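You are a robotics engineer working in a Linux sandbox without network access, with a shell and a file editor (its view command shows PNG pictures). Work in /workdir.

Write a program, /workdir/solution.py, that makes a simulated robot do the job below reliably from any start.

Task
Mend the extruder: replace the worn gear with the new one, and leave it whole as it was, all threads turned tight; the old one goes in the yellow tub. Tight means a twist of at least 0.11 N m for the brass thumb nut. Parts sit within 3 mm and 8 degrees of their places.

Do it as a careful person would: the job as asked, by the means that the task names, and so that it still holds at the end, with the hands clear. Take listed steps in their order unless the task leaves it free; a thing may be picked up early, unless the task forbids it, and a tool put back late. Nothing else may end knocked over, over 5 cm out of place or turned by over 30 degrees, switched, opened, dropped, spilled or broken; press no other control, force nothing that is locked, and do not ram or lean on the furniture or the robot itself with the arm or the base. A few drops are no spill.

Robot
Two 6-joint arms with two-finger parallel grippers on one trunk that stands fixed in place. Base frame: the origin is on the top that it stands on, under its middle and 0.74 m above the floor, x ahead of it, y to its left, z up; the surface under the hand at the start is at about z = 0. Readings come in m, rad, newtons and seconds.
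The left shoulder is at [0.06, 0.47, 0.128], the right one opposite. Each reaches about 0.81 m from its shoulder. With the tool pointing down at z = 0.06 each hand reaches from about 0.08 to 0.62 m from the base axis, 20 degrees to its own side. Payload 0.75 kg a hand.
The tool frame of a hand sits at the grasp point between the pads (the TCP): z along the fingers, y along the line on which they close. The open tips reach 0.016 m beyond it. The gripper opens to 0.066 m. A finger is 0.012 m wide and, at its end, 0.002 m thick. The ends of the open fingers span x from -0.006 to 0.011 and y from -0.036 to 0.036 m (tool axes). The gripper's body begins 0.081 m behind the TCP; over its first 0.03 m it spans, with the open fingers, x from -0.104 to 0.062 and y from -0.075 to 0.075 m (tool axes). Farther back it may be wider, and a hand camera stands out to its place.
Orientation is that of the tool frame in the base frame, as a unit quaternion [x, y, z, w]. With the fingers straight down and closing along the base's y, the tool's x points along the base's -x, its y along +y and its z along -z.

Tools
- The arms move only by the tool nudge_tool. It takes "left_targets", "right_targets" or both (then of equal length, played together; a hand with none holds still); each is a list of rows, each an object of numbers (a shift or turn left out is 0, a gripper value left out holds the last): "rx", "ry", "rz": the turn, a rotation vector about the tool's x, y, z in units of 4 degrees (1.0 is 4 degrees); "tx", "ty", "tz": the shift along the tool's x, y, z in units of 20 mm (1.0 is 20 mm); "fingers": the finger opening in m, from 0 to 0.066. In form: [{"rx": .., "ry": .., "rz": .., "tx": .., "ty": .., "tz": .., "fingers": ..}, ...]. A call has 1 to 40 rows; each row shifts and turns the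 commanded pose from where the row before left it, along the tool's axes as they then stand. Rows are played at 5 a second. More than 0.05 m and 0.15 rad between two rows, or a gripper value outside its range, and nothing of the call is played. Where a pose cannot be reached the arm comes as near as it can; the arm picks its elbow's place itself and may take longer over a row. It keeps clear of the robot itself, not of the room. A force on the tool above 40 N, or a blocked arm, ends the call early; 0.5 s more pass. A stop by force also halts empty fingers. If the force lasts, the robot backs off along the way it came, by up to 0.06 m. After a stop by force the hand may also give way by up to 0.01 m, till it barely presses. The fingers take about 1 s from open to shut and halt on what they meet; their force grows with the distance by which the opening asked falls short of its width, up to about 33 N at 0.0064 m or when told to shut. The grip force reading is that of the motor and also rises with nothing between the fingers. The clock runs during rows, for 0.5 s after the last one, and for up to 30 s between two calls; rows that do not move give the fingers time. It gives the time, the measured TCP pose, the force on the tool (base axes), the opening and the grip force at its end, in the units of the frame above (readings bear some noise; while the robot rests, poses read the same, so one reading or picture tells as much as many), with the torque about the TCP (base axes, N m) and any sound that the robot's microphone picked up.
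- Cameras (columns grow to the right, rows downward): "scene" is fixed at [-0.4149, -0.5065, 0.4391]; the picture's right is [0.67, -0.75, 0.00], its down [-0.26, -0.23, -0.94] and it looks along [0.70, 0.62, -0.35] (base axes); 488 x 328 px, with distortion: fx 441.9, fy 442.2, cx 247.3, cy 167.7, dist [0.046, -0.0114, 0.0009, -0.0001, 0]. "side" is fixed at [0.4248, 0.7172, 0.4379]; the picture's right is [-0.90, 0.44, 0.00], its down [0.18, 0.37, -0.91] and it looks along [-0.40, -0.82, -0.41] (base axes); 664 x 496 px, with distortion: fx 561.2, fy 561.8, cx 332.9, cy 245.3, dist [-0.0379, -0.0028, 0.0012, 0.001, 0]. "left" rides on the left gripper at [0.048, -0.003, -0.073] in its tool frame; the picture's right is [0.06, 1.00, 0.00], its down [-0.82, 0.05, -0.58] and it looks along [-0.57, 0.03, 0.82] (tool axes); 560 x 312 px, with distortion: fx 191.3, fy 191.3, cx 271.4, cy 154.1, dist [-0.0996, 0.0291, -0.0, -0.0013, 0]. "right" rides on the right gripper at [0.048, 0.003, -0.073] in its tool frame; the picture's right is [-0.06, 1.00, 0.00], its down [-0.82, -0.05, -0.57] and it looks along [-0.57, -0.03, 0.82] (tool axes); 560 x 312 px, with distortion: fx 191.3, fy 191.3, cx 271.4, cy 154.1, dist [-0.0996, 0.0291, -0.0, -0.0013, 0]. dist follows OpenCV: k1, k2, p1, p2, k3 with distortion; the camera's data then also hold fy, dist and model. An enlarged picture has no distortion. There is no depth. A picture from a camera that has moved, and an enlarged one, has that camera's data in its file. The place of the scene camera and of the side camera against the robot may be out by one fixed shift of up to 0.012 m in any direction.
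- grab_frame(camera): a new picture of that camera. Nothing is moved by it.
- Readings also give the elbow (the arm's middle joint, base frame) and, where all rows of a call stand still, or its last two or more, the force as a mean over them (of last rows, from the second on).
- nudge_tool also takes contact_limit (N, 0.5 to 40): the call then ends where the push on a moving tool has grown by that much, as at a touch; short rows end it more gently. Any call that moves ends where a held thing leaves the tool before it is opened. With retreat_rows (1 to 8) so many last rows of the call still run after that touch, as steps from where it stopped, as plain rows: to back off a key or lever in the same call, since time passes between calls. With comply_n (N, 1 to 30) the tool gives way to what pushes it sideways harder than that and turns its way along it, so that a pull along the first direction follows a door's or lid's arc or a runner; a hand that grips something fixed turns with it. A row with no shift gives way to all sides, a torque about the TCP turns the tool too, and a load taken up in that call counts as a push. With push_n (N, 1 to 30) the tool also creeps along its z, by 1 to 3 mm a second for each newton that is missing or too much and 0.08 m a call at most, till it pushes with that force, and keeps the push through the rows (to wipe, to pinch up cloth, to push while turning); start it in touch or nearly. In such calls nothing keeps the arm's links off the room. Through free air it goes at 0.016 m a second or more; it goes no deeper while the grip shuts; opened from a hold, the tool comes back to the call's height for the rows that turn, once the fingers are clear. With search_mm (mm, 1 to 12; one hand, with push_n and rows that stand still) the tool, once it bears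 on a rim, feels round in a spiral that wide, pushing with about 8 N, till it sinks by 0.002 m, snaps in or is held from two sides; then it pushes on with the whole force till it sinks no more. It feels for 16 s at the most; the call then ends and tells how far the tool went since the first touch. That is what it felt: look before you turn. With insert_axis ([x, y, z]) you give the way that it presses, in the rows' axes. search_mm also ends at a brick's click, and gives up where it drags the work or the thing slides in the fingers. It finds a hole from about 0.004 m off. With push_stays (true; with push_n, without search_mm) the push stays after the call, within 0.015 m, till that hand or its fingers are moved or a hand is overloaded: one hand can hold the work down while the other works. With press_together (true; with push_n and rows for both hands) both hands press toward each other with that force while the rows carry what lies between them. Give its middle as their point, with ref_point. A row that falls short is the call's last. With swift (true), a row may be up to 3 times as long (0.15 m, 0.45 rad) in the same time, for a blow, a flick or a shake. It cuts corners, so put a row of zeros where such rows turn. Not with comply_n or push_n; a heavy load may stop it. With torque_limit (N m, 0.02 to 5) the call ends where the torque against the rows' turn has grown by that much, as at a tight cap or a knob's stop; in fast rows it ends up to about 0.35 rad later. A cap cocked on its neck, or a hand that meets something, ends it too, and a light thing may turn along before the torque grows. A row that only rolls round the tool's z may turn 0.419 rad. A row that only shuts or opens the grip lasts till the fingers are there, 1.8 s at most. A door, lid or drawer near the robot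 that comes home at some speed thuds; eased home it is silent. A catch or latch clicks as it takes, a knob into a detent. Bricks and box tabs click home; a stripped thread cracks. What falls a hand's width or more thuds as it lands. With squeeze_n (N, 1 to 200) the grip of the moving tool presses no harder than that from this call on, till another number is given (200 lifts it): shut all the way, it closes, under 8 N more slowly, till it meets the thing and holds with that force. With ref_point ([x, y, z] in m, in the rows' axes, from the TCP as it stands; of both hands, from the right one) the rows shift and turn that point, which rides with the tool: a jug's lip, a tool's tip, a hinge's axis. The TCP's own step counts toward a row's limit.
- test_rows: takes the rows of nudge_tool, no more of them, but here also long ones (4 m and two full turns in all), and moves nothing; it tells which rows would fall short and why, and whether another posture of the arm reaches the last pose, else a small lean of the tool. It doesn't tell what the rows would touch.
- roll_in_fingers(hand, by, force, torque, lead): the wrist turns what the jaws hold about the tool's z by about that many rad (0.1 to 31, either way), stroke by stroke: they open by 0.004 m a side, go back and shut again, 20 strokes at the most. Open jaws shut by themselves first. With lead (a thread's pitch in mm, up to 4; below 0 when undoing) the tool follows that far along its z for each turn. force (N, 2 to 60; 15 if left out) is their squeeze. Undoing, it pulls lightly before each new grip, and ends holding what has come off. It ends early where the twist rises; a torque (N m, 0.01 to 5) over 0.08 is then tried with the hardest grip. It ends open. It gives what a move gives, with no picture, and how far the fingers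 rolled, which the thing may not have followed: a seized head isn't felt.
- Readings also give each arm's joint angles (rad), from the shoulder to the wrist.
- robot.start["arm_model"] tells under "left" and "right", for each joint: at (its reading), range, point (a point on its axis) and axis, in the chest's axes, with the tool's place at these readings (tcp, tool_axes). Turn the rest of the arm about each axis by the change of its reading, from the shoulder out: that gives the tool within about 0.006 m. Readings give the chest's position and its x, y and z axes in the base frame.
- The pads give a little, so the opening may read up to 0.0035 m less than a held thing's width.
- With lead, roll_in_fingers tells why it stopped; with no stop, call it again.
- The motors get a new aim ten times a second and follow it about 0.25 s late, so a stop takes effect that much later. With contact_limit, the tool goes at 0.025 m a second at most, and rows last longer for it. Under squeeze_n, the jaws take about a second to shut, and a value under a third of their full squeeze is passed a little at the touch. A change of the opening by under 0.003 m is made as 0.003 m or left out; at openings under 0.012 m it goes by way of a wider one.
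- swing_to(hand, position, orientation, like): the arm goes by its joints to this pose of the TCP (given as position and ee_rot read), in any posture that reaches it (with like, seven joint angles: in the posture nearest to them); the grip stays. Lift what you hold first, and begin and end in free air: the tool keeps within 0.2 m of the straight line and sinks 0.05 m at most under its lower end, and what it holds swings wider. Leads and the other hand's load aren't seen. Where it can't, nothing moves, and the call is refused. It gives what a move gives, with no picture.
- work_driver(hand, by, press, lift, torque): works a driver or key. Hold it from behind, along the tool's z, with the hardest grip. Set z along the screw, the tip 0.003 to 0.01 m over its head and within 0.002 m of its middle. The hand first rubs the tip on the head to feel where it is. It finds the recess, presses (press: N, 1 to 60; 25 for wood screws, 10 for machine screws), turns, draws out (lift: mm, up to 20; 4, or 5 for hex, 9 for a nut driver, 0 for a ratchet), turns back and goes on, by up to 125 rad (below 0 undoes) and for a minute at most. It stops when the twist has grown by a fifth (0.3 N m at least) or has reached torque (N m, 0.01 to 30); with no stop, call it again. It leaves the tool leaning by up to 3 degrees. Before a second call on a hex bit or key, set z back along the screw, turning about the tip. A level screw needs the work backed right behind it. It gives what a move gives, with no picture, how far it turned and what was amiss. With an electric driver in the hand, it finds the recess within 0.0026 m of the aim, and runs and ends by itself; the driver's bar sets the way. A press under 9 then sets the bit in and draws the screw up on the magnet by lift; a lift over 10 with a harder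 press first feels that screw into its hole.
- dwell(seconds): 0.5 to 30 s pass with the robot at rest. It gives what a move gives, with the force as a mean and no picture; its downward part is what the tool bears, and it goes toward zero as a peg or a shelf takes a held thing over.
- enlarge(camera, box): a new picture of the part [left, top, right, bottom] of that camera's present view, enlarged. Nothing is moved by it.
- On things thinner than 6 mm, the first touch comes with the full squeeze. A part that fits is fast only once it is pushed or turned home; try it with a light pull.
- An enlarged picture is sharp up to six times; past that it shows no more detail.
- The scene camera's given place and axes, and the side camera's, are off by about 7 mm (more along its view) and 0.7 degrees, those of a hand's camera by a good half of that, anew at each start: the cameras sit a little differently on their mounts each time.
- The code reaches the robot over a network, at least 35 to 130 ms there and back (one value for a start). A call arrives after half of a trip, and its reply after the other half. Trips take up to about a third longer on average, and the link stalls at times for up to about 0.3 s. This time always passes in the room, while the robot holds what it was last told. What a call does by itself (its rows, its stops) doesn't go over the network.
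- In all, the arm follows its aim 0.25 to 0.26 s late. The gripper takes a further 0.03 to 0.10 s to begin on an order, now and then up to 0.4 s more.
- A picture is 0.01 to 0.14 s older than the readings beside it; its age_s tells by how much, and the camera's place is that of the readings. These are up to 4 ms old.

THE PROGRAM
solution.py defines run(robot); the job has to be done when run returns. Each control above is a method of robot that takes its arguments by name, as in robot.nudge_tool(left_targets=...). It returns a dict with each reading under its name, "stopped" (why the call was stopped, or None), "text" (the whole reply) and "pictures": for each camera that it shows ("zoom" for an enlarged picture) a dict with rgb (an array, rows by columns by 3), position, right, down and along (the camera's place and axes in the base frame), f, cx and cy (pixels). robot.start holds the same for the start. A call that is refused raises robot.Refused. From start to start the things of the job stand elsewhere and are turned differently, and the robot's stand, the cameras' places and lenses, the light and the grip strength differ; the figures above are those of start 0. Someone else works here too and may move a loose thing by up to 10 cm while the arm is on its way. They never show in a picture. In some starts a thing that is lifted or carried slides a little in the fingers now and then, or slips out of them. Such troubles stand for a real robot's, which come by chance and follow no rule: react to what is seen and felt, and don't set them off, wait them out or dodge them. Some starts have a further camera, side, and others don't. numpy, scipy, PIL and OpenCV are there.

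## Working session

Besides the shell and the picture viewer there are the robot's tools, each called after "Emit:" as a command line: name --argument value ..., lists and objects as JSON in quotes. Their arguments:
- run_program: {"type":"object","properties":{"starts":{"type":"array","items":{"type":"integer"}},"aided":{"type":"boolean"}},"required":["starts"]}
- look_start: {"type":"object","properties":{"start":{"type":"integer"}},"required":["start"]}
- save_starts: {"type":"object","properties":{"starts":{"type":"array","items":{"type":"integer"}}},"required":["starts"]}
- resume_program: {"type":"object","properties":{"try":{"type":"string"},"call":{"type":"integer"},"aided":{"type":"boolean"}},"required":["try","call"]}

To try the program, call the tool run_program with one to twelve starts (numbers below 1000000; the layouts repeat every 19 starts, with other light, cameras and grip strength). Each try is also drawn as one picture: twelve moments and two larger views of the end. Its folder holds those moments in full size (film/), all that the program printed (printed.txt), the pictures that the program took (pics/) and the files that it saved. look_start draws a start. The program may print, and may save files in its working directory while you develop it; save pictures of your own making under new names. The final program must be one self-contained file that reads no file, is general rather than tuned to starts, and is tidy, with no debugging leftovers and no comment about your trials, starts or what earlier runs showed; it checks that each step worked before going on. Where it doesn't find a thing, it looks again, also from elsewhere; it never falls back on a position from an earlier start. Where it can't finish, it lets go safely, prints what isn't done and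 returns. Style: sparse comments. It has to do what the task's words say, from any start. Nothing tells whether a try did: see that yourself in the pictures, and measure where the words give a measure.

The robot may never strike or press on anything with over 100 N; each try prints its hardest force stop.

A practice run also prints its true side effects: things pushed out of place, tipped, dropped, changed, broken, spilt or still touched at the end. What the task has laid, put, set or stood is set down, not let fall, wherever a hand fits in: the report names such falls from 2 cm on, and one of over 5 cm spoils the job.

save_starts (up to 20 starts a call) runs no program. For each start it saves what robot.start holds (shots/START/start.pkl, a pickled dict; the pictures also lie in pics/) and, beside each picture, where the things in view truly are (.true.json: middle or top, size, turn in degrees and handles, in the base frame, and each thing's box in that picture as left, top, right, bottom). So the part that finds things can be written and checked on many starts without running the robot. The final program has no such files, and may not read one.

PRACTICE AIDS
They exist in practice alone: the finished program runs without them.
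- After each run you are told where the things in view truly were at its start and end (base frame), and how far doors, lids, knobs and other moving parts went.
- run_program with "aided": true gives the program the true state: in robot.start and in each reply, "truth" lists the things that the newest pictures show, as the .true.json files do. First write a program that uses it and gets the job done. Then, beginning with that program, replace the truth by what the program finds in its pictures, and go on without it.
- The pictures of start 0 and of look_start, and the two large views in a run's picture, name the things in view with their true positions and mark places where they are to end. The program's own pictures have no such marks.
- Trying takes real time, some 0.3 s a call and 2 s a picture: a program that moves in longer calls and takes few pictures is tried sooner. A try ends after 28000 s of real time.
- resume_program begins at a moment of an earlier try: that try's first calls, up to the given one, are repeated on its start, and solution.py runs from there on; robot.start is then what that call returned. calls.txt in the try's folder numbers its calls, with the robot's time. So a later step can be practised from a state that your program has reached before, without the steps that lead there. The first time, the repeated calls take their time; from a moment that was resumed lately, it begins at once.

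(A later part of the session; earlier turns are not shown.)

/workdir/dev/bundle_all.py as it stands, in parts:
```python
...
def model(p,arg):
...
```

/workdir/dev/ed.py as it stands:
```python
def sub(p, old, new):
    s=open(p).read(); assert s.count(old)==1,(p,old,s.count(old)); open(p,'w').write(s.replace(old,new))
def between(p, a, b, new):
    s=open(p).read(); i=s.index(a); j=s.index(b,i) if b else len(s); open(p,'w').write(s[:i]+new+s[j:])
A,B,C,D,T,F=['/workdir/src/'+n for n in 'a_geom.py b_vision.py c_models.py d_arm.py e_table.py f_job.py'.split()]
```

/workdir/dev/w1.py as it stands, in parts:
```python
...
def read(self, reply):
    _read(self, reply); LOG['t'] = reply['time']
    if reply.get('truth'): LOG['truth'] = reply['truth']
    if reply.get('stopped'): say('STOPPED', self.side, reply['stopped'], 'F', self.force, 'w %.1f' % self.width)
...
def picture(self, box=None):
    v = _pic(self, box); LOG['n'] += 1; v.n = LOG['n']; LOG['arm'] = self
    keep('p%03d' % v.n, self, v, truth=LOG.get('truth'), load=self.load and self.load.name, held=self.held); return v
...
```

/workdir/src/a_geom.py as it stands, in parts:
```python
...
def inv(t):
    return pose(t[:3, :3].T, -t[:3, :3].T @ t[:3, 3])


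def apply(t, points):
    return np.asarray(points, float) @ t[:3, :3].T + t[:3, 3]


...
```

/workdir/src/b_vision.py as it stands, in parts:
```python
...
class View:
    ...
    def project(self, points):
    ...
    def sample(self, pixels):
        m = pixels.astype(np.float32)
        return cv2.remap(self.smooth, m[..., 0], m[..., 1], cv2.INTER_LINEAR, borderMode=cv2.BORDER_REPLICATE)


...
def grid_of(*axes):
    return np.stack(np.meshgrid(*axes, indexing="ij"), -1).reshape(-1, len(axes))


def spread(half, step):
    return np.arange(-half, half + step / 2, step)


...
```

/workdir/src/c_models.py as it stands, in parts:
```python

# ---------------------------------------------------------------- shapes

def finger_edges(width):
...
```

```bash
cd /workdir && sed -n 1,330p src/f_job.py
```

```text
# ---------------------------------------------------------------- the job

TRAVEL, STANDOFF = 150.0, 55.0
LOOKOUTS = [(200, 220), (200, 390), (110, 250), (290, 250)]
STROKE, THREAD, PITCH, SEAT = 330.0, 2200.0, 0.7, 98.0
DITHER = [(0, 0), (0, 0), (1.2, 0), (-1.2, 0), (0, 1.2), (0, -1.2)]
TIGHT = ((1, 0.25), (3, 0.17), (8, 0.135))
PINCH, TIPPING = 13.0, 41.0
TILTS = [turn(a) @ turn(tilt, ACROSS) @ turn(-a)
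         for tilt, step in ((0, 360), (22, 60), (45, 45)) for a in range(0, 360, step)]

# Doubts of a guessed pose: across, up (mm), tilt, yaw (degrees).
UNKNOWN, ROUGH, NEARBY, CLOSE = (24, 15, 4, 90), (18, 4, 1, 12), (8, 3, 0.6, 3), (5, 2, 0.4, 2)
HELD_PLATE, HELD_ROUND = (3, 2.5, 4, 1), (2.25, 2.5, 0.3, 0)


class Part:
    """A part, its home on the stand and how it is gripped.

    `place` is where it lies loose, and `model` that one of its faces which is up."""

    def __init__(self, faces, home, grip, width, opening, forward=3.0, aside=0.0):
        self.faces, self.model, self.name, self.home = faces, faces[0], faces[0].name, home
        self.grip, self.width, self.opening, self.forward, self.aside = grip, width, opening, forward, aside
        self.place, self.lost = None, False

    def grasp(self, bearing=0.0, lean=0.0):
        """The tool's pose on the part, leaning forward about the point that the fingers pinch."""
        pinch = shift(z=self.grip - PINCH + 0.05 * abs(lean))
        return turn(bearing) @ pinch @ turn(lean, ACROSS) @ shift(self.forward, 0, PINCH) @ FLIP

    def tool_at(self, t, heading, above=0.0):
        """The tool's pose for gripping the part at t; the heading is in the room."""
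        return t @ shift(z=above) @ self.grasp(heading - yaw_of(t))


class Nut(Part):
    """A thumb nut; `out` is how far it is turned up from its seat, `idle` the twists of its free run."""

    def __init__(self, stud):
        super().__init__([NUT], shift(*stud, SEAT), 21.5, 18.6, 38, forward=0)
        self.out, self.idle = 0.0, []

    def set_out(self, degrees):
        self.out = degrees
        self.home[2, 3] = SEAT + np.clip(degrees, 0, THREAD) / 360 * PITCH


class Job:
    def __init__(self, robot):
        self.arms = [Arm(robot, side) for side in ("left", "right")]
        self.nuts = [Nut(stud) for stud in STUDS]
        self.plates = [Part([SINK, SINK_BACK], shift(z=70), 18, 41, 58),
                       Part([FAN, FAN_BACK], shift(z=82), 18.5, 41.4, 58), Part([GUARD], shift(z=92), 17.8, 41.4, 58)]
        self.worn, self.new = [Part([model], shift(z=52), 24, 11.2, 24, aside=33) for model in (WORN, NEW)]
        self.mounted = [self.worn] + self.plates + self.nuts
        self.parts = self.mounted + [self.new]
        self.table = Table()
        self.stand = self.dish = self.tub = self.relay = None
        self.active = self.arms[0]

    # ---- moving

    def use(self, arm):
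        """Only one hand at a time works over the table."""
        if self.active is not arm:
            self.park(self.active)
        self.active = arm

    def park(self, arm):
        self.travel(arm, downward((200, 390 * arm.sign, 280), -90 * arm.sign))

    def travel(self, arm, target):
        """Up, across above everything, and down."""
        here, way = arm.tool, []
        if apart(here, target) > 12 or np.linalg.norm(to_vec(inv(here) @ target)[3:]) > 0.26:
            if here[2, 3] < TRAVEL - 4:
                arm.move(shift(z=TRAVEL - here[2, 3]) @ here, step=10)
            arm.unwind(target)
            if target[2, 3] < TRAVEL - 4:
                way = [shift(z=TRAVEL - target[2, 3]) @ target]
        for t in way + [target]:
            arm.move(t, step=25 if t[2, 3] > TRAVEL - 5 else 10)

    def over(self, t, heading, back, height):
        return shift(*t[:2, 3], height) @ turn(heading) @ shift(-back) @ FLIP

    def facing(self, arm, t, period=180):
        """The heading along t's x that suits the arm best."""
        natural = arm.heading_to(t[:3, 3])
        return natural + wrap(yaw_of(t) - natural, period)

    # ---- looking

    def stand_model(self):
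        return stand_model([(part.model, part.home) for part in self.mounted])

    def sight(self, arm, model, guess, doubt, hiding=()):
        view = arm.look(apply(guess, model.corners(doubt[0] + 3)))
        return match(view, model, guess, doubt, arm.load_boxes() + list(hiding))

    def candidates(self, arm, model, guess, radius, first=()):
        """Likely poses round the guess, from one viewpoint after another."""
        heading = arm.heading_to(guess[:3, 3])
        near = [self.over(guess, heading + aside, back, 250)
                for aside, back in ((0, 100), (0, 20), (0, 170), (60, 70), (-60, 70), (0, -50))]
        yaws = np.arange(0, model.period or 1, 10)
        for viewpoint in list(first) + near + self.lookouts(arm):
            if arm.reaches(viewpoint):
                self.travel(arm, viewpoint)
                view = arm.look(apply(guess, model.corners(radius)))
                found = search(view, upright(guess), model.outline, radius, model.step, yaws, 6)
                yield from (t for score, t in found if score > 0.25)

    def find(self, arm, model, guess, radius, doubt=ROUGH, allowed=lambda t: True, first=()):
        for t in filter(allowed, self.candidates(arm, model, guess, radius, first)):
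            seen = self.sight(arm, model, t, doubt)
            if seen is not None:
                return nearest_turn(seen, yaw_of(guess), model.period)
        raise Trouble(f"the {model.name} is nowhere to be seen")

    def see_loose(self, arm, part, doubt):
        """Updates the place of a loose part; tells whether it was seen."""
        tilted = tilt_of(part.place) > 1
        seen = self.sight(arm, part.model, part.place, (*doubt[:2], 5, 8) if tilted else doubt, self.solids(part))
        if seen is not None:
            part.place = seen if tilted else upright(seen)
        return seen is not None

    def examine(self, arm, part, guess, across):
        """Whether the part is seen near the guess, where a plate may lie tilted or upside down."""
        view, solids = arm.look(apply(guess, part.model.corners(across + 8))), self.solids(part)
        tilts, doubt = (TILTS, (across, 8, 10, 90)) if part.model.period else (TILTS[:1], (across, 8, 1, 0))
        for model in part.faces:
            middle = shift(z=model.height / 2)
            fits = [fit_near(view, model, guess @ middle @ tilt @ inv(middle), doubt, solids) for tilt in tilts]
            for share, seen in sorted(fits, key=lambda fit: -fit[0]):
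                corners = apply(seen, model.corners())
                rests = -10 < min(corners[:, 2].min(), gaps_to(solids, corners).min()) < 10
                if share > 0.8 and rests and gaps_to(solids, corners.mean(0)) > -2:
                    seen = nearest_turn(seen, yaw_of(part.place), model.period)
                    part.model, part.place = model, seen if tilt_of(seen) > 5 else upright(seen)
                    return True
        return False

    def lookouts(self, arm):
        return [downward((x, y * arm.sign, 280), -90 * arm.sign) for x, y in LOOKOUTS]

    def see_stand(self, arm, doubt=NEARBY):
        """Updates the stand's pose from where the hand is; tells whether it was seen."""
        guess = self.stand
        if arm.load:
            # A held part hides too much to tell the stand's height and tilt.
            guess = shift(*apply(guess, (0, 0, 50))[:2]) @ turn(yaw_of(guess))
            doubt = (doubt[0], 0.6, 0.15, doubt[3])
        seen = self.sight(arm, self.stand_model(), guess, doubt)
        if seen is not None:
            self.stand = seen if arm.load else arm.level(seen)
        return seen is not None

    def go_to_stand(self, arm, pose_for):
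        """Travels to a pose that depends on the stand's, until the stand is seen where it was expected."""
        self.use(arm)
        for _ in range(4):
            before = self.stand
            self.travel(arm, pose_for())
            if not self.see_stand(arm, ROUGH):
                self.stand = self.find(arm, self.stand_model(), self.stand, 130, (18, 4, 1, 90))
            elif apart(before, self.stand) < 8:
                return
        raise Trouble("the extruder doesn't stay in its place")

    def survey(self):
        for arm in self.arms:
            self.park(arm)
        for arm in self.arms:
            arm.calibrate()
            first = self.stand
            guess, radius = (shift(220, 0), 210) if first is None else (first, 110)
            seen = self.find(arm, self.stand_model(), guess, radius, UNKNOWN, first=self.lookouts(arm)[:1])
            self.stand = arm.level(seen)
            for aside in (40, -40, 0):
                heading = arm.heading_to(self.stand[:3, 3]) + aside
                viewpoint = self.over(self.stand, heading, 60, 200)
                viewpoint = viewpoint if arm.reaches(viewpoint) else self.over(self.stand, heading, 140, 200)
                if arm.reaches(viewpoint):
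                    self.travel(arm, viewpoint)
                    self.see_stand(arm, (24, 8, 3, 8))
            if first is not None and apart(first, self.stand) < 30:
                self.stand = arm.rebase(first[:2, 3] - self.stand[:2, 3]) @ self.stand
            self.table.low |= self.table.box(self.stand, (80, 65))
            for lookout in self.lookouts(arm)[:2]:
                self.travel(arm, lookout)
                self.table.add_view(arm.picture())
        self.dish, self.tub = self.find_tray(DISH), self.find_tray(TUB)
        self.new.place = self.dish @ shift(z=4)
        if not all(arm.works_at(self.stand) for arm in self.arms):
            self.relay = self.spot_for(self.new, self.arms)

    def find_tray(self, model):
        for arm in self.arms[::1 if model is DISH else -1]:
            self.use(arm)
            try:
                seen = self.find(arm, model, shift(220, 250 * arm.sign), 200, first=self.lookouts(arm)[1::-1],
                                 allowed=lambda t: apart(t, self.stand) > 80)
            except Trouble:
                continue
            self.table.low |= self.table.box(seen, 80)
            return upright(seen)
        raise Trouble(f"the {model.name} is nowhere to be seen")

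    # ---- room for the hand

    def solids(self, part):
        """Boxes round the stand, the trays' walls and all parts but this one."""
        boxes = [(self.stand, low, high) for low, high in STAND_SOLIDS]
        boxes += [(tray @ turn(side), (54, -61, 0), (61, 61, model.height))
                  for tray, model in ((self.dish, DISH), (self.tub, TUB)) for side in range(0, 360, 90)]
        return boxes + [other.model.box(self.stand @ other.home if other in self.mounted else other.place)
                        for other in self.parts if other is not part]

    def room(self, part, tools):
        """The room to spare round the open hand at each pose, and that between its body and unknown things."""
        solids, tall = self.solids(part), self.table.tall()
        tips, body = [(np.c_[points, np.ones(len(points))] @ np.transpose(tools, (0, 2, 1)))[..., :3]
                      for points in hand_points(part.opening)]
        gaps = [gaps_to(solids, tips, 3), self.table.gaps(tall, tips), gaps_to(solids, body), body[..., 2]]
        return np.hstack(gaps).min(1) - 7, self.table.gaps(tall, body).min(1) - 7

    def gets_at(self, arm, tool):
        """Whether the hand reaches the pose, and those from which it comes to it."""
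        return all(arm.reaches(shift(z=up) @ t) for t in (tool, tool @ shift(z=-STANDOFF - 15))
                   for up in (0, max(TRAVEL - t[2, 3], 0)))

    def spot_for(self, part, arms, leans=()):
        """A bare place near the stand which these hands reach, the first of them also at these leans."""
        table, arm = self.table, arms[0]
        taken = ~table.bare & table.low | table.box(self.dish, 62) | table.box(self.tub, 62)
        if self.relay is not None and arm is arms[-1]:
            taken |= table.disc(self.relay, 32)
        points = table.points[::3, ::3].reshape(-1, 3)
        points = points[(table.gaps(taken | table.tall(), points) > part.model.half + 8)
                        & (gaps_to(self.solids(part), points) > 1.3 * part.model.half + 5)]
        spots = [(shift(*p) @ turn(arm.heading_to(p) + aside), aside) for p in points
                 if all(hand.works_at(shift(*p)) for hand in arms) for aside in range(-90, 91, 30)]
        grasps = [part.grasp(0, lean) for lean in {0, arm.lean, *leans}]
        if spots:
            near, far = np.min([self.room(part, [t @ grasp for t, _ in spots]) for grasp in grasps], axis=0)
            cost = [apart(t, self.stand) + 0.3 * abs(aside) for t, aside in spots] - 12 * np.minimum(near, far).clip(max=10)
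            for i in np.argsort(cost + 1000 * (far < 0)):
                if near[i] > 0 and far[i] > -30 and all(self.gets_at(arm, spots[i][0] @ grasp) for grasp in grasps):
                    return spots[i][0]
        raise Trouble(f"no free place for the {part.name}")

    def grasp_for(self, part, preferred):
        """The hand and the grasp that best get at the loose part, if possible those used on the stand."""
        usual = self.facing(preferred, self.stand) - yaw_of(self.stand)
        ways = grid_of((0, 15, -15, 30, -30), np.arange(0, 360, 90 if part.model.period else 15))
        grasps = [part.grasp(usual + bearing, lean) for lean, bearing in ways]
        tools = part.place @ np.array(grasps)
        near, far = self.room(part, tools)
        merit = 2 * near.clip(max=6) + 0.3 * far.clip(max=12) - 0.15 * np.abs(ways[:, 0]) - 10 * tools[:, 2, 2]
        options = []
        for arm in self.arms:
            asides = np.abs(wrap(np.array([yaw_of(t @ FLIP) for t in tools]) - arm.heading_to(part.place[:3, 3])))
            own = merit - 0.04 * asides - 30 * (asides > 125) + 15 * (arm is preferred and arm.works_at(part.place))
            own[0] += 20 * bool(arm is preferred and part.model.period and near[0] > -3)
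            options += [(own[i], arm, i) for i in np.flatnonzero((asides < 160) & (near > -15))]
        for _, arm, i in sorted(options, key=lambda option: -option[0]):
            if arm.distance_to(part.place[:3, 3]) > 160 and self.gets_at(arm, tools[i]):
                return arm, grasps[i]
        raise Trouble(f"no hand gets at the {part.name}")

    # ---- handling

    def grip(self, arm, part, at):
        """Shuts the fingers on the part, which lies at that pose."""
        arm.fingers(0)
        if abs(arm.width - part.width) > 2.5:
            arm.fingers(part.opening)
            return False
        held = inv(arm.tool) @ at
        held[1, 3] = 0
        arm.load, arm.held = part, held
        return True

    def release(self, arm):
        part, at = arm.load, arm.tool @ arm.held
        arm.load = None
        arm.fingers(part.opening)
        return at

    def check_load(self, arm):
        """Looks how the part sits in the fingers, where it may have slid."""
        model, guess = arm.load.model, arm.tool @ arm.held
        view = arm.look(apply(guess, model.corners(8)))
        seen = match(view, model, guess, HELD_PLATE if model.period else HELD_ROUND, heights=spread(7.5, 2.5))
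        if seen is not None:
            arm.held = inv(arm.tool) @ seen

    def take_off(self, arm, part):
        """Takes a plate or the gear off the stand."""
        heading = lambda: self.facing(arm, self.stand) + part.aside
        tool = lambda above: part.tool_at(self.stand @ part.home, heading(), above)
        arm.fingers(part.opening)
        for _ in range(3):
            self.go_to_stand(arm, lambda: tool(TRAVEL - part.home[2, 3] - part.grip))
            arm.move(tool(16), step=10)
            if not self.see_stand(arm):
                continue
            arm.settle(tool(13), 1.2)
            arm.descend(tool(0))
            if self.grip(arm, part, self.stand @ part.home):
                self.mounted.remove(part)
                arm.move(shift(z=(STUD_TOP if part.model.period else SHAFT_TOP) + 6 - part.home[2, 3]) @ arm.tool,
                         step=3, free=False)
                return
        raise Trouble(f"the {part.name} can't be gripped")

    def lower(self, arm, at):
        """Brings the held part to rest at that pose and lets it go."""
        rest = at @ inv(arm.held)
        arm.move(shift(z=12) @ rest, step=12)
        arm.move(shift(z=-3) @ rest, step=3, free=False)
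        return self.release(arm)

    def set_down(self, arm, spot):
        """Sets the held part down; the spot's x is the hand's heading."""
```

```bash
cd /workdir && sed -n 330,610p src/f_job.py; cat dev/w1.py dev/drop2.py dev/rec.py
```

```text
        """Sets the held part down; the spot's x is the hand's heading."""
        part = arm.load
        self.travel(arm, shift(z=TRAVEL - part.grip - spot[2, 3]) @ spot @ part.grasp(0, arm.lean))
        self.check_load(arm)
        part.place = upright(self.lower(arm, spot @ turn(yaw_of(arm.tool @ arm.held) - yaw_of(spot))))
        arm.move(shift(z=30) @ arm.tool, step=8)
        self.see_loose(arm, part, NEARBY)

    def pick_up(self, arm, part, grasp):
        """Takes a part that lies loose."""
        self.use(arm)
        arm.fingers(part.opening)
        tool = lambda above: part.place @ shift(z=above) @ grasp
        top = part.model.height
        self.travel(arm, tool(top + 6) @ shift(z=-STANDOFF))
        if self.see_loose(arm, part, ROUGH):
            arm.move(tool(top + 6), step=10)
            if self.see_loose(arm, part, NEARBY):
                arm.settle(tool(top + 2), 1.2)
                arm.descend(tool(0))
                if self.grip(arm, part, part.place):
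                    arm.move(shift(z=30) @ arm.tool, step=8)
                    return self.check_load(arm)
        part.lost = True
        raise Trouble(f"the {part.name} can't be picked up")

    def turn_over(self, arm):
        """Tips the held plate onto its edge, takes a new grip, and tips it on to its other face."""
        part, half, middle = arm.load, arm.load.model.half, arm.load.model.height / 2
        spot = self.spot_for(part, [arm], (TIPPING, TIPPING - 90))
        self.set_down(arm, spot)
        part.place = nearest_turn(part.place, yaw_of(spot), 90)
        self.pick_up(arm, part, part.grasp(0, TIPPING))
        flat = part.place
        standing = flat @ shift(z=half) @ turn(-90, ACROSS) @ shift(z=-middle)
        self.lower(arm, standing)
        anew = flat @ shift(z=half - 9) @ part.grasp(0, TIPPING)
        arm.move(shift(z=5) @ anew, step=10)
        arm.settle(anew, 1.5)
        if self.grip(arm, part, standing):
            arm.move(shift(z=20) @ arm.tool, step=8)
            self.lower(arm, flat @ shift(z=2 * middle) @ FLIP)
        self.recover(arm, part)

    def put_on(self, arm, part):
        """Lowers the held part over the studs or the shaft and lets it go."""
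        tip = SHAFT_TOP if part.model is NEW else STUD_TOP
        rest = part.home[2, 3]

        def tool(height):
            t = self.stand @ shift(*part.home[:2, 3] + offset, height)
            heading = self.facing(arm, self.stand) + part.aside
            own = yaw_of(downward((0, 0, 0), heading) @ arm.held) - yaw_of(t)
            return t @ turn(own - wrap(own, part.model.period) if part.model.period else own) @ inv(arm.held)

        def sinks(height, below):
            arm.move(tool(height), step=3, free=False)
            if part.model.period:
                self.check_load(arm)
            at = (inv(self.stand) @ arm.tool @ arm.held)[:3, 3]
            return at[2] < below and np.linalg.norm(at[:2] - part.home[:2, 3]) < 3

        for attempt, offset in enumerate(2 * DITHER):
            self.go_to_stand(arm, lambda: tool(TRAVEL - part.grip))
            arm.move(tool(tip + 8), step=10)
            self.check_load(arm)
            if not self.see_stand(arm, CLOSE) or not arm.settle(tool(tip + 3), 0.7, 1.5):
                continue
            if part.model is NUT:
                seated = sinks(tip - 5.5, tip - 2.8 + 0.12 * attempt)
            else:
                seated = any(sinks(tip - depth, tip - 3.5) for depth in (5.5, 8)) and sinks(rest - 2, rest + 2.5)
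            if seated:
                return self.leave_at_home(arm, part)
        raise Trouble(f"the {part.name} doesn't go on")

    def leave_at_home(self, arm, part):
        part.place = self.release(arm)
        arm.move(shift(z=20) @ arm.tool, step=8)
        if not self.is_home(arm, part):
            part.lost = True
            raise Trouble(f"the {part.name} isn't in its place")

    def is_home(self, arm, part):
        """Whether the part is seen in its place on the stand, where it is then counted."""
        others = [other for other in self.mounted if other is not part]
        self.mounted = others + [part]
        self.see_stand(arm)
        home = self.stand @ part.home
        seen = self.sight(arm, part.model, home, NEARBY)
        if seen is None or apart(seen, home) > 3 or abs(seen[2, 3] - home[2, 3]) > 5:
            self.mounted = others
            return False
        return True

    # ---- nuts

    def wind(self, arm, nut, start):
        """Rolls the open hand to the start of a stroke and grips the nut."""
        arm.load = None
        arm.send(arm.rest_rows() + [{"fingers": nut.opening / 1000}] + arm.roll_rows(start - arm.roll))
        for _ in range(4):
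            if not self.see_stand(arm):
                self.above_nut(arm, nut)
                arm.send(arm.rest_rows() + arm.roll_rows(start - arm.roll))
                continue
            target = nut.tool_at(self.stand @ nut.home, yaw_of(arm.tool @ FLIP), (SEAT - nut.home[2, 3]) / 4)
            if arm.tool[2, 3] > target[2, 3] + 15:
                arm.move(shift(z=10) @ target, step=8)
                continue
            arm.settle(target @ shift(0.5), 0.85)
            if self.grip(arm, nut, self.stand @ nut.home):
                return
        raise Trouble("the thumb nut can't be gripped")

    def above_nut(self, arm, nut):
        self.go_to_stand(arm, lambda: nut.tool_at(self.stand @ nut.home, self.facing(arm, self.stand), 28))

    def unscrew(self, arm, nut):
        """Turns the nut until it can be lifted off."""
        arm.fingers(nut.opening)
        self.above_nut(arm, nut)
        for _ in range(11):
            self.wind(arm, nut, STROKE / 2)
            arm.send(arm.roll_rows(-STROKE))
            nut.set_out(nut.out + STROKE)
            if nut.out > THREAD:
                before = arm.tool[2, 3]
                arm.move(shift(z=3) @ arm.tool, step=2, free=False)
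                if arm.tool[2, 3] > before + 1.5:
                    self.mounted.remove(nut)
                    nut.set_out(THREAD)
                    arm.move(shift(z=12) @ arm.tool, step=4)
                    return
        raise Trouble("a thumb nut doesn't come off")

    def screw_on(self, arm, nut):
        """Turns the nut down until the twist stays well above that of its free run."""
        self.above_nut(arm, nut)
        for _ in range(12):
            self.wind(arm, nut, -STROKE / 2)
            arm.move(shift(z=-2) @ arm.tool, step=2, free=False)
            end, twists = nut.out - STROKE, [0.0]
            while nut.out > end:
                step = min(5 if twists[-1] > 0.05 else max(nut.out - 300, 12), nut.out - end)
                arm.send(arm.roll_rows(step))
                nut.set_out(nut.out - step)
                twists.append(-arm.twist - np.median(nut.idle) if len(nut.idle) >= 4 else 0.0)
                if twists[-1] < 0.05:
                    nut.idle.append(-arm.twist)
                if any(len(twists) > n and min(np.mean(twists[-n:]), twists[-1] + 0.03) > level for n, level in TIGHT):
                    nut.set_out(0.0)
                    return self.leave_at_home(arm, nut)
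        raise Trouble("a thumb nut doesn't turn tight")

    # ---- the steps

    def nearest(self, t):
        return min(self.arms, key=lambda arm: arm.distance_to(t[:3, 3]))

    def recover(self, arm, part):
        """Finds a part that isn't where it should be: on the stand, then in ever wider circles."""
        last, part.model = part.place, part.faces[0]
        arm.fingers(part.opening)
        self.travel(arm, shift(z=max(TRAVEL - arm.tool[2, 3], 0)) @ arm.tool)
        if apart(last, self.stand) < 45:
            for aside, back in ((part.aside, 0), (part.aside, 25), (-40, 0)):
                self.travel(arm, self.over(self.stand @ part.home, self.facing(arm, self.stand) + aside, back, TRAVEL + 15))
                if self.is_home(arm, part) or self.examine(arm, part, self.stand @ shift(z=part.home[2, 3] + 6), 18):
                    return
        for radius in (130, 250):
            for hand in sorted(self.arms, key=lambda hand: hand is not arm):
                self.use(hand)
                solids, tall = self.solids(part), self.table.tall()
                for t in self.candidates(hand, part.faces[-1], shift(*last[:2, 3], 5), radius):
                    free = gaps_to(solids, t[:3, 3] + 10 * UP * (apart(t, self.stand) < 85)) > -2
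                    if free and self.table.gaps(tall, t[:3, 3]) > -10 and self.examine(hand, part, t, 9):
                        return
        raise Lost(f"the {part.name} is nowhere to be seen")

    def let_go(self, arm):
        if arm.load in self.mounted:
            self.release(arm)
        elif arm.load:
            self.set_down(arm, self.spot_for(arm.load, [arm]))

    def persist(self, step, part):
        """Does the step, and begins it anew after a slip or a failure."""
        for tries_left in range(7, -1, -1):
            try:
                self.let_go(self.active)
                if part.lost:
                    self.recover(self.active, part)
                    part.lost = False
                return step(part)
            except Trouble as trouble:
                if isinstance(trouble, Lost) or not tries_left:
                    raise

    def fetch(self, part, arm):
        """Gets the part squarely into that hand, if need be by way of the other and the table."""
        for _ in range(6):
            if part in self.mounted:
                first = arm if arm.works_at(self.stand) else self.nearest(self.stand)
                (self.unscrew if part.model is NUT else self.take_off)(first, part)
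            else:
                first, grasp = self.grasp_for(part, arm)
                self.pick_up(first, part, grasp)
            if part.model is not part.faces[0]:
                self.turn_over(first)
            elif first is not arm or first.lean:
                self.set_down(first, self.spot_for(part, [first, arm]))
            else:
                return
        raise Trouble(f"the {part.name} is out of reach")

    def lay_aside(self, part):
        arm = self.nearest(self.stand)
        self.fetch(part, arm)
        self.let_go(arm)

    def see_tub(self, arm):
        self.travel(arm, self.over(self.tub, arm.heading_to(self.tub[:3, 3]), 90, TRAVEL))
        seen = self.sight(arm, TUB, self.tub, ROUGH)
        self.tub = upright(self.find(arm, TUB, self.tub, 120) if seen is None else seen)

    def discard(self, part):
        arm = self.nearest(self.tub)
        for _ in range(4):
            if part not in self.mounted and np.abs((inv(self.tub) @ part.place)[:2, 3]).max() < 55:
                return
            self.fetch(part, arm)
            self.see_tub(arm)
            self.set_down(arm, shift(*self.tub[:2, 3], 4) @ turn(arm.heading_to(self.tub[:3, 3])))
            self.see_tub(arm)
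        raise Trouble(f"the {part.name} doesn't stay in the tub")

    def mount(self, part):
        arm = self.nearest(self.stand)
        if part not in self.mounted:
            if not arm.works_at(part.place) and self.nearest(part.place).works_at(self.stand):
                arm = self.nearest(part.place)
            self.fetch(part, arm)
            self.put_on(arm, part)
        if part.model is NUT:
            self.screw_on(arm, part)

    def steps(self):
        """What is to be done, in words and as a call."""
        plan = [("take off the {}", self.lay_aside, part) for part in self.nuts + self.plates[::-1]]
        plan += [("put the {} in the tub", self.discard, self.worn)]
        plan += [("fit the {}", self.mount, part) for part in [self.new] + self.plates + self.nuts[::-1]]
        return [("look round", self.survey)] + [(words.format(part.name), partial(self.persist, step, part))
                                                for words, step, part in plan]

    def withdraw(self):
        """Sets down what is still held and takes the hands away."""
        self.let_go(self.active)
        for arm in self.arms:
            self.park(arm)


def run(robot):
    job = Job(robot)
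    steps = job.steps()
    try:
        while steps:
            steps[0][1]()
            del steps[0]
    except (Trouble, robot.Refused) as trouble:
        print(f"Stopped: {trouble}. Not done: {'; '.join(words for words, _ in steps)}.")
    try:
        job.withdraw()
    except (Trouble, robot.Refused) as trouble:
        print(f"The hand isn't clear: {trouble}.")

import traceback
LOG = dict(fits=[], n=0, depth=0, robot=None, t=0.0, arm=None)
NOTES = []
def say(*a):
    l = '%4.0f c%-3d ' % (LOG['t'], LOG['robot'].n[0]) + ' ' * LOG['depth'] + ' '.join(str(x) for x in a); print(l)
    if a[0] in ('DROP', 'END', '  TRUE', '  found', 'TROUBLE', 'MOVED'): NOTES.append(l)
def ps(t):
    return 'None' if t is None else '(%.1f %.1f %.1f y%.1f t%.1f)' % (*t[:3, 3], yaw_of(t), tilt_of(t))
def brief(x):
    if isinstance(x, Arm): return x.side[0].upper()
    if isinstance(x, (Part, Model)): return x.name
    if isinstance(x, np.ndarray) and x.shape == (4, 4): return ps(x)
    if isinstance(x, float): return '%.1f' % x
    if isinstance(x, list): return '[' + ','.join(brief(y) for y in x) + ']'
    return '' if callable(x) else str(x)
def traced(cls, name, post=None):
    f = getattr(cls, name)
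    def g(self, *a, **k):
        say(name, *[brief(x) for x in a]); LOG['depth'] += 1
        try:
            r = f(self, *a, **k)
            if post: say('->', post(self, r, *a))
            return r
        finally: LOG['depth'] -= 1
    setattr(cls, name, g)
_read = Arm.read
def read(self, reply):
    _read(self, reply); LOG['t'] = reply['time']
    if reply.get('truth'): LOG['truth'] = reply['truth']
    if reply.get('stopped'): say('STOPPED', self.side, reply['stopped'], 'F', self.force, 'w %.1f' % self.width)
Arm.read = read
_pic = Arm.picture
def picture(self, box=None):
    v = _pic(self, box); LOG['n'] += 1; v.n = LOG['n']; LOG['arm'] = self
    keep('p%03d' % v.n, self, v, truth=LOG.get('truth'), load=self.load and self.load.name, held=self.held); return v
Arm.picture = picture
_Fit = Fit.__init__
def fit_init(self, *a, **k):
    _Fit(self, *a, **k); LOG['fit'] = self
Fit.__init__ = fit_init
_near = fit_near
def fit_near(*a, **k):
    LOG['fit'] = None; r = _near(*a, **k); LOG['fits'].append((r, LOG['fit'])); return r
_match = match
def match(view, model, guess, doubt, hiding=(), **k):
    LOG['fits'] = []
    r = _match(view, model, guess, doubt, hiding, **k)
    (_, got), f = ([x for x in LOG['fits'] if x[0][1] is r] or [max(LOG['fits'], key=lambda x: x[0][0])])[0]
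    pickle.dump(dict(guess=guess, doubt=doubt, hiding=hiding, got=got, name=model.name, edges=model.edges.astype(np.float32), outline=len(model.outline), boxes=model.boxes, ok=r is not None), open('m%03d_%s.pkl' % (view.n, model.name[:4].strip()), 'wb'))
    say('p%03d' % view.n, model.name, 'ok' if r is not None else 'FAIL', '' if f is None else 'sh %.2f n %d %s d %s' % (f.share, f.count, ps(got), to_vec(inv(guess) @ got) * (1, 1, 1, 57.3, 57.3, 57.3)))
    return r
_settle = Arm.settle
def settle(self, *a, **k):
    n = LOG['robot'].n[0]; m = _settle(self, *a, **k); say('settle', LOG['robot'].n[0] - n, m, to_vec(inv(a[0]) @ self.tool) * (1, 1, 1, 57.3, 57.3, 57.3)); return m
_desc = Arm.descend
def descend(self, t):
    n = LOG['robot'].n[0]; _desc(self, t); say('descend', LOG['robot'].n[0] - n, to_vec(inv(t) @ self.tool)[:3])
Arm.descend = descend
_mv = Arm.move
def move(self, *a, **k):
    r = _mv(self, *a, **k)
    if self.load and k.get('free') is False and LOG.get('job'): say('  at', ps(inv(LOG['job'].stand) @ self.tool @ self.held), 'F', self.force)
    return r
Arm.move = move
Arm.settle = settle
for n in 'recover survey find_tray find take_off set_down pick_up put_on unscrew screw_on turn_over see_tub'.split():
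    if hasattr(Job, n): traced(Job, n)
traced(Job, 'is_home', lambda s, r, *a: r)
traced(Job, 'spot_for', lambda s, r, *a: ps(r))
traced(Job, 'grip', lambda s, r, arm, part, *a: '%s w %.1f F %s held %s' % (r, arm.width, arm.force, ps(arm.held @ np.eye(4)) if r else ''))
traced(Job, 'release', lambda s, r, arm, *a: '%s in stand %s F %s' % (ps(r), ps(inv(s.stand) @ r), arm.force))
_rr = Arm.send
def send(self, rows, **o):
    r = _rr(self, rows, **o)
    if self.load is not None and self.load.model is NUT and 'rz' in rows[-1] and len(rows[-1]) == 1: say('roll %.0f twist %.3f w %.1f' % (self.roll, self.twist, self.width))
    return r
Arm.send = send
_rec = Job.recover
def recover(self, arm, part):
    n = LOG['n']; src = mine(self, part); ok = 'LOST'
    try: _rec(self, arm, part); ok = 'home' if part in self.mounted else mine(self, part)
    finally: say('DROP', part.name[:5], 'p%d-%d' % (n + 1, LOG['n']), 'true', rel(part.name), 'found', ok)
Job.recover = recover
_T = Trouble.__init__
def trouble_init(self, *a):
    _T(self, *a)
    if not any(f.name == 'reaches' for f in traceback.extract_stack()): say('TROUBLE', *a)
Trouble.__init__ = trouble_init
traced(Job, 'grasp_for', lambda s, r, part, pref: '%s aside %.0f lean %.0f room %s' % (r[0].side, wrap(yaw_of(part.place @ r[1] @ FLIP) - r[0].heading_to(part.place[:3, 3])), np.degrees(np.arcsin(inv(r[1])[0, 2])), np.ravel(s.room(part, [part.place @ r[1]]))))
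def trs(name):
    return [t for t in LOG.get('truth', []) if 'centre' in t and t['name'] == {'guard': 'fan guard', 'fan': 'cooling fan', 'thumb nut': 'brass thumb nut', 'motor': 'extruder motor'}.get(name, name)]
def rel(name):
    s = (trs('motor') or [LOG.get('motor')])[0]; LOG['motor'] = s
    return ' '.join('%s t%s' % (apply(inv(shift(*1000 * np.array(s['centre'][:2])) @ turn(s['yaw'])), 1000 * np.array(t['centre'])).round(), t.get('tilt')) for t in trs(name)) if s else ''
def mine(job, part):
    s = LOG.get('motor'); S = nearest_turn(upright(job.stand), s['yaw'] if s else 0, 180); S[2, 3] = job.stand[2, 3]
    return '%s t%.0f%s' % (apply(inv(S) @ part.place, (0, 0, part.model.height / 2)).round(), tilt_of(part.place), '' if part.model is part.faces[0] else ' BACK')
_ex = Job.examine
def examine(self, arm, part, guess, across):
    LOG['fits'] = []; r = _ex(self, arm, part, guess, across); fits = [f[0] for f in LOG['fits']]; n = len(TILTS) if part.model.period else 1
    best = [max(fits[i:i + n], key=lambda f: f[0]) for i in range(0, len(fits), n)]
    pickle.dump(dict(guess=guess, across=across, solids=self.solids(part), name=part.name, stand=self.stand, ok=r, fits=fits), open('e%03d.pkl' % LOG['n'], 'wb'))
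    say('p%03d' % LOG['n'], 'examine', ps(guess), r, ' | '.join('%.2f %s' % (s, ps(t)) for s, t in best))
    return r
Job.examine = examine
_low = Job.lower
def lower(self, arm, at):
    name = arm.load.name; r = _low(self, arm, at); say('lower', ps(at), '->', ps(r), 'true', rel(name)); return r
Job.lower = lower
def upgrade(job):
    job.table.points = Table().points
    for a in job.arms: a.chain.limits[4, 0] = 0.3
    job.parts = [job.worn] + job.plates + job.nuts + [job.new]
    for p in job.parts:
        back = p.model is not getattr(p, 'faces', [p.model])[0]; p.faces = [m for m in (NUT, SINK, SINK_BACK, FAN, FAN_BACK, GUARD, WORN, NEW) if m.name == p.name]; p.model = p.faces[int(back)]; p.lost = getattr(p, 'lost', False)
def run(robot):
    robot, state = restore(robot); LOG['robot'] = robot
    job = Job(robot) if state is None else state
    LOG['job'] = job
    if state is not None:
        LOG["n"] = 500; upgrade(job)
    try:
        job.done = getattr(job, 'done', 0)
        while job.done < len(job.steps()):
            mark(job.done, robot, job)
            job.steps()[job.done][1](); job.done += 1
        job.withdraw()
        say('END')
    except Exception:
        print(traceback.format_exc()[-900:]); NOTES.append(traceback.format_exc().splitlines()[-1])
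    print(' ' * 2200)
    print('\n'.join(' '.join(n.split()[2:]) for n in NOTES)[-1400:])

def inject(job, arm):
    part = arm.load; rng = LOG['rng']
    low = rng.random() < 0.25
    r, a = (rng.uniform(2, 12) if low else rng.uniform(8, 75)), rng.uniform(0, 6.3)
    t = part.tool_at(job.stand @ shift(r * np.cos(a), r * np.sin(a), 0), job.facing(arm, job.stand) + rng.uniform(-1, 1) * (12 if low else r / 3), STUD_TOP + 8 if low else TRAVEL - part.grip)
    if not arm.reaches(shift(z=20) @ t): return
    job.travel(arm, t)
    at = arm.tool @ arm.held; arm.load = None; arm.fingers(46); arm.fingers(58)
    part.place, part.lost = upright(at), True
    raise Trouble('inj %s' % ('low' if low else int(r)))
_to, _po = Job.take_off, Job.put_on
def take_off(self, arm, part):
    _to(self, arm, part)
    if part.model.period and ('off', part.name) not in self.injected:
        self.injected.add(('off', part.name)); inject(self, arm)
def put_on(self, arm, part):
    if part.model.period and ('on', part.name) not in self.injected:
        self.injected.add(('on', part.name)); inject(self, arm)
    _po(self, arm, part)
Job.take_off, Job.put_on = take_off, put_on
_steps = Job.steps
Job.steps = lambda self: _steps(self)[:6] + _steps(self)[8:11]
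_run = run
def run(robot):
    LOG['rng'] = np.random.default_rng(int(abs(robot.start['left_position'][0]) * 1e6 + abs(robot.start['right_force'][0]) * 100))
    Job.injected = set()
    _run(robot)


import pickle, time
np.set_printoptions(precision=2, suppress=True, linewidth=200)
def keep(name, arm, view, **extra):
    cv2.imwrite(name + '.jpg', view.rgb[..., ::-1], [1, 97, cv2.IMWRITE_JPEG_SAMPLING_FACTOR, cv2.IMWRITE_JPEG_SAMPLING_FACTOR_444])
    v = View.__new__(View); v.__dict__.update(view.__dict__); d = dict(v.__dict__); d.pop('smooth'); d.pop('rgb'); d.pop('mask', 0)
    pickle.dump(dict(view=d, q=arm.q, tool=arm.tool, eye=arm.eye, width=arm.width, side=arm.side, bias=arm.bias, **extra), open(name + '.pkl', 'wb'))
def truth(reply, name, k=0):
    t = [t for t in reply['truth'] if t['name'] == name and 'centre' in t][k]
    return shift(*(1000 * np.array(t['centre']))) @ turn(t['yaw'])
import base64, zlib, io
class Count:
    def __init__(s, robot, n=0): s.__dict__['r'] = robot; s.__dict__['n'] = [n]
    def __getattr__(s, k):
        v = getattr(s.r, k)
        if k in ('start', 'Refused'): return v
        def f(**kw):
            s.n[0] += 1; return v(**kw)
        return f
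class Pk(pickle.Pickler):
    def persistent_id(s, o):
        if isinstance(o, Count): return ('robot',)
        if isinstance(o, type) and globals().get(o.__name__) is o and o.__module__ == __name__: return ('class', o.__name__)
        if isinstance(o, np.ndarray) and o.ndim == 3 and o.size > 1e5: return ('blank', o.shape, o.dtype.str)
    def reducer_override(s, o):
        if not isinstance(o, type) and type(o).__module__ == __name__ and not callable(o): return (object.__new__, (type(o),), o.__dict__)
        return NotImplemented
def mark(name, robot, state):
    with open(f'mark_{name}_{robot.n[0]}.bin', 'wb') as f: Pk(f, 4).dump((robot.n[0], state))
def restore(robot):
    c = Count(robot)
    if 'STATE' not in globals(): return c, None
    u = type('U', (pickle.Unpickler,), {'persistent_load': lambda s, p: c if p[0] == 'robot' else globals()[p[1]] if p[0] == 'class' else np.zeros(p[1], p[2])})
    c.n[0], state = u(io.BytesIO(zlib.decompress(base64.b64decode(STATE)))).load()
    return c, state
```

```bash
cd /workdir && cp -r src /tmp/src_027 && python3 - <<'EOF'
exec(open('/workdir/dev/ed.py').read())
# 1, 2
sub(B,'''# ---------------------------------------------------------------- shapes
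''','''def is_plain(view, model, t):
    """Whether the middle of the model's top is all of one tone in the picture."""
    points = apply(inv(view.pose) @ t, grid_of(spread(12, 1.5), spread(12, 1.5), [model.height]))
    tones = view.sample(view.project(points)[None]).sum(-1)
    return np.ptp(np.percentile(tones, (5, 95))) < 0.3 * np.median(view.smooth.sum(-1))


# ---------------------------------------------------------------- shapes
''') if '# ---------------------------------------------------------------- shapes' in open(B).read() else print('shapes header is in C')
EOF
grep -n "shapes" src/*.py; tail -5 src/b_vision.py; cat dev/te2.py; ls; ls tries 2>/dev/null | tail -30
```

```text
shapes header is in C
src/c_models.py:3:# ---------------------------------------------------------------- shapes
def match(view, model, guess, doubt, hiding=(), heights=(0,)):
    """The model's pose in the picture, or None; the guess is tried at each of the heights above it."""
    fits = [fit_near(view, model, shift(z=z) @ guess, doubt, hiding) for z in heights]
    share, seen = fits[np.argmax([share - 0.012 * abs(z) for (share, _), z in zip(fits, heights)])]
    return seen if share > 0.65 else None
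__name__='x'
exec(open('/workdir/dev/te.py').read().split('if __name__')[0])
cv2.setNumThreads(1)
def plainness(view,t,model):
    points = apply(inv(view.pose) @ t, grid_of(spread(12, 1), spread(12, 1), [model.height]))
    tone = view.sample(view.project(points)[None])[0].sum(1)
    return np.ptp(np.percentile(tone, (5, 95))) / np.median(view.smooth.sum(2))
out=[]
for s,n,f,e in records():
    if len(e['fits'])<30: continue
    bk=max(e['fits'][15:],key=lambda x:x[0])
    if bk[0]<0.7: continue
    v=rload(f.replace('/e','/p'))['v']; out.append('%s:%d %s %.2f pl %.2f'%(s,n,e['name'][:3],bk[0],plainness(v,bk[1],SINK_BACK if e['name']!='fan' else FAN_BACK)))
print('; '.join(out))
STEEP=[turn(a) @ turn(tilt, ACROSS) @ turn(-a) for tilt, step in ((70,30),) for a in range(0, 360, step)]
for n in (101,104,107):
    f='/workdir/runs/027_start5/e%03d.pkl'%n; e=pickle.load(open(f,'rb')); v=rload(f.replace('/e','/p'))['v']
    for m in (SINK,SINK_BACK):
        mid=shift(z=6); t0=time.time() if 'time' in dir() else 0
        fits=[fit_near(v,m,e['guess']@mid@t@inv(mid),(24,8,10,90),e['solids']) for t in STEEP]
        for sh,t in sorted(fits,key=lambda x:-x[0])[:2]: print(n,m is SINK,'%.2f'%sh,apply(inv(e['stand'])@t,(0,0,6)).round(),tilt_of(t).round(),'%.2f'%plainness(v,t,m))
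dev
pics
runs
shots
solution.py
src
start0
```

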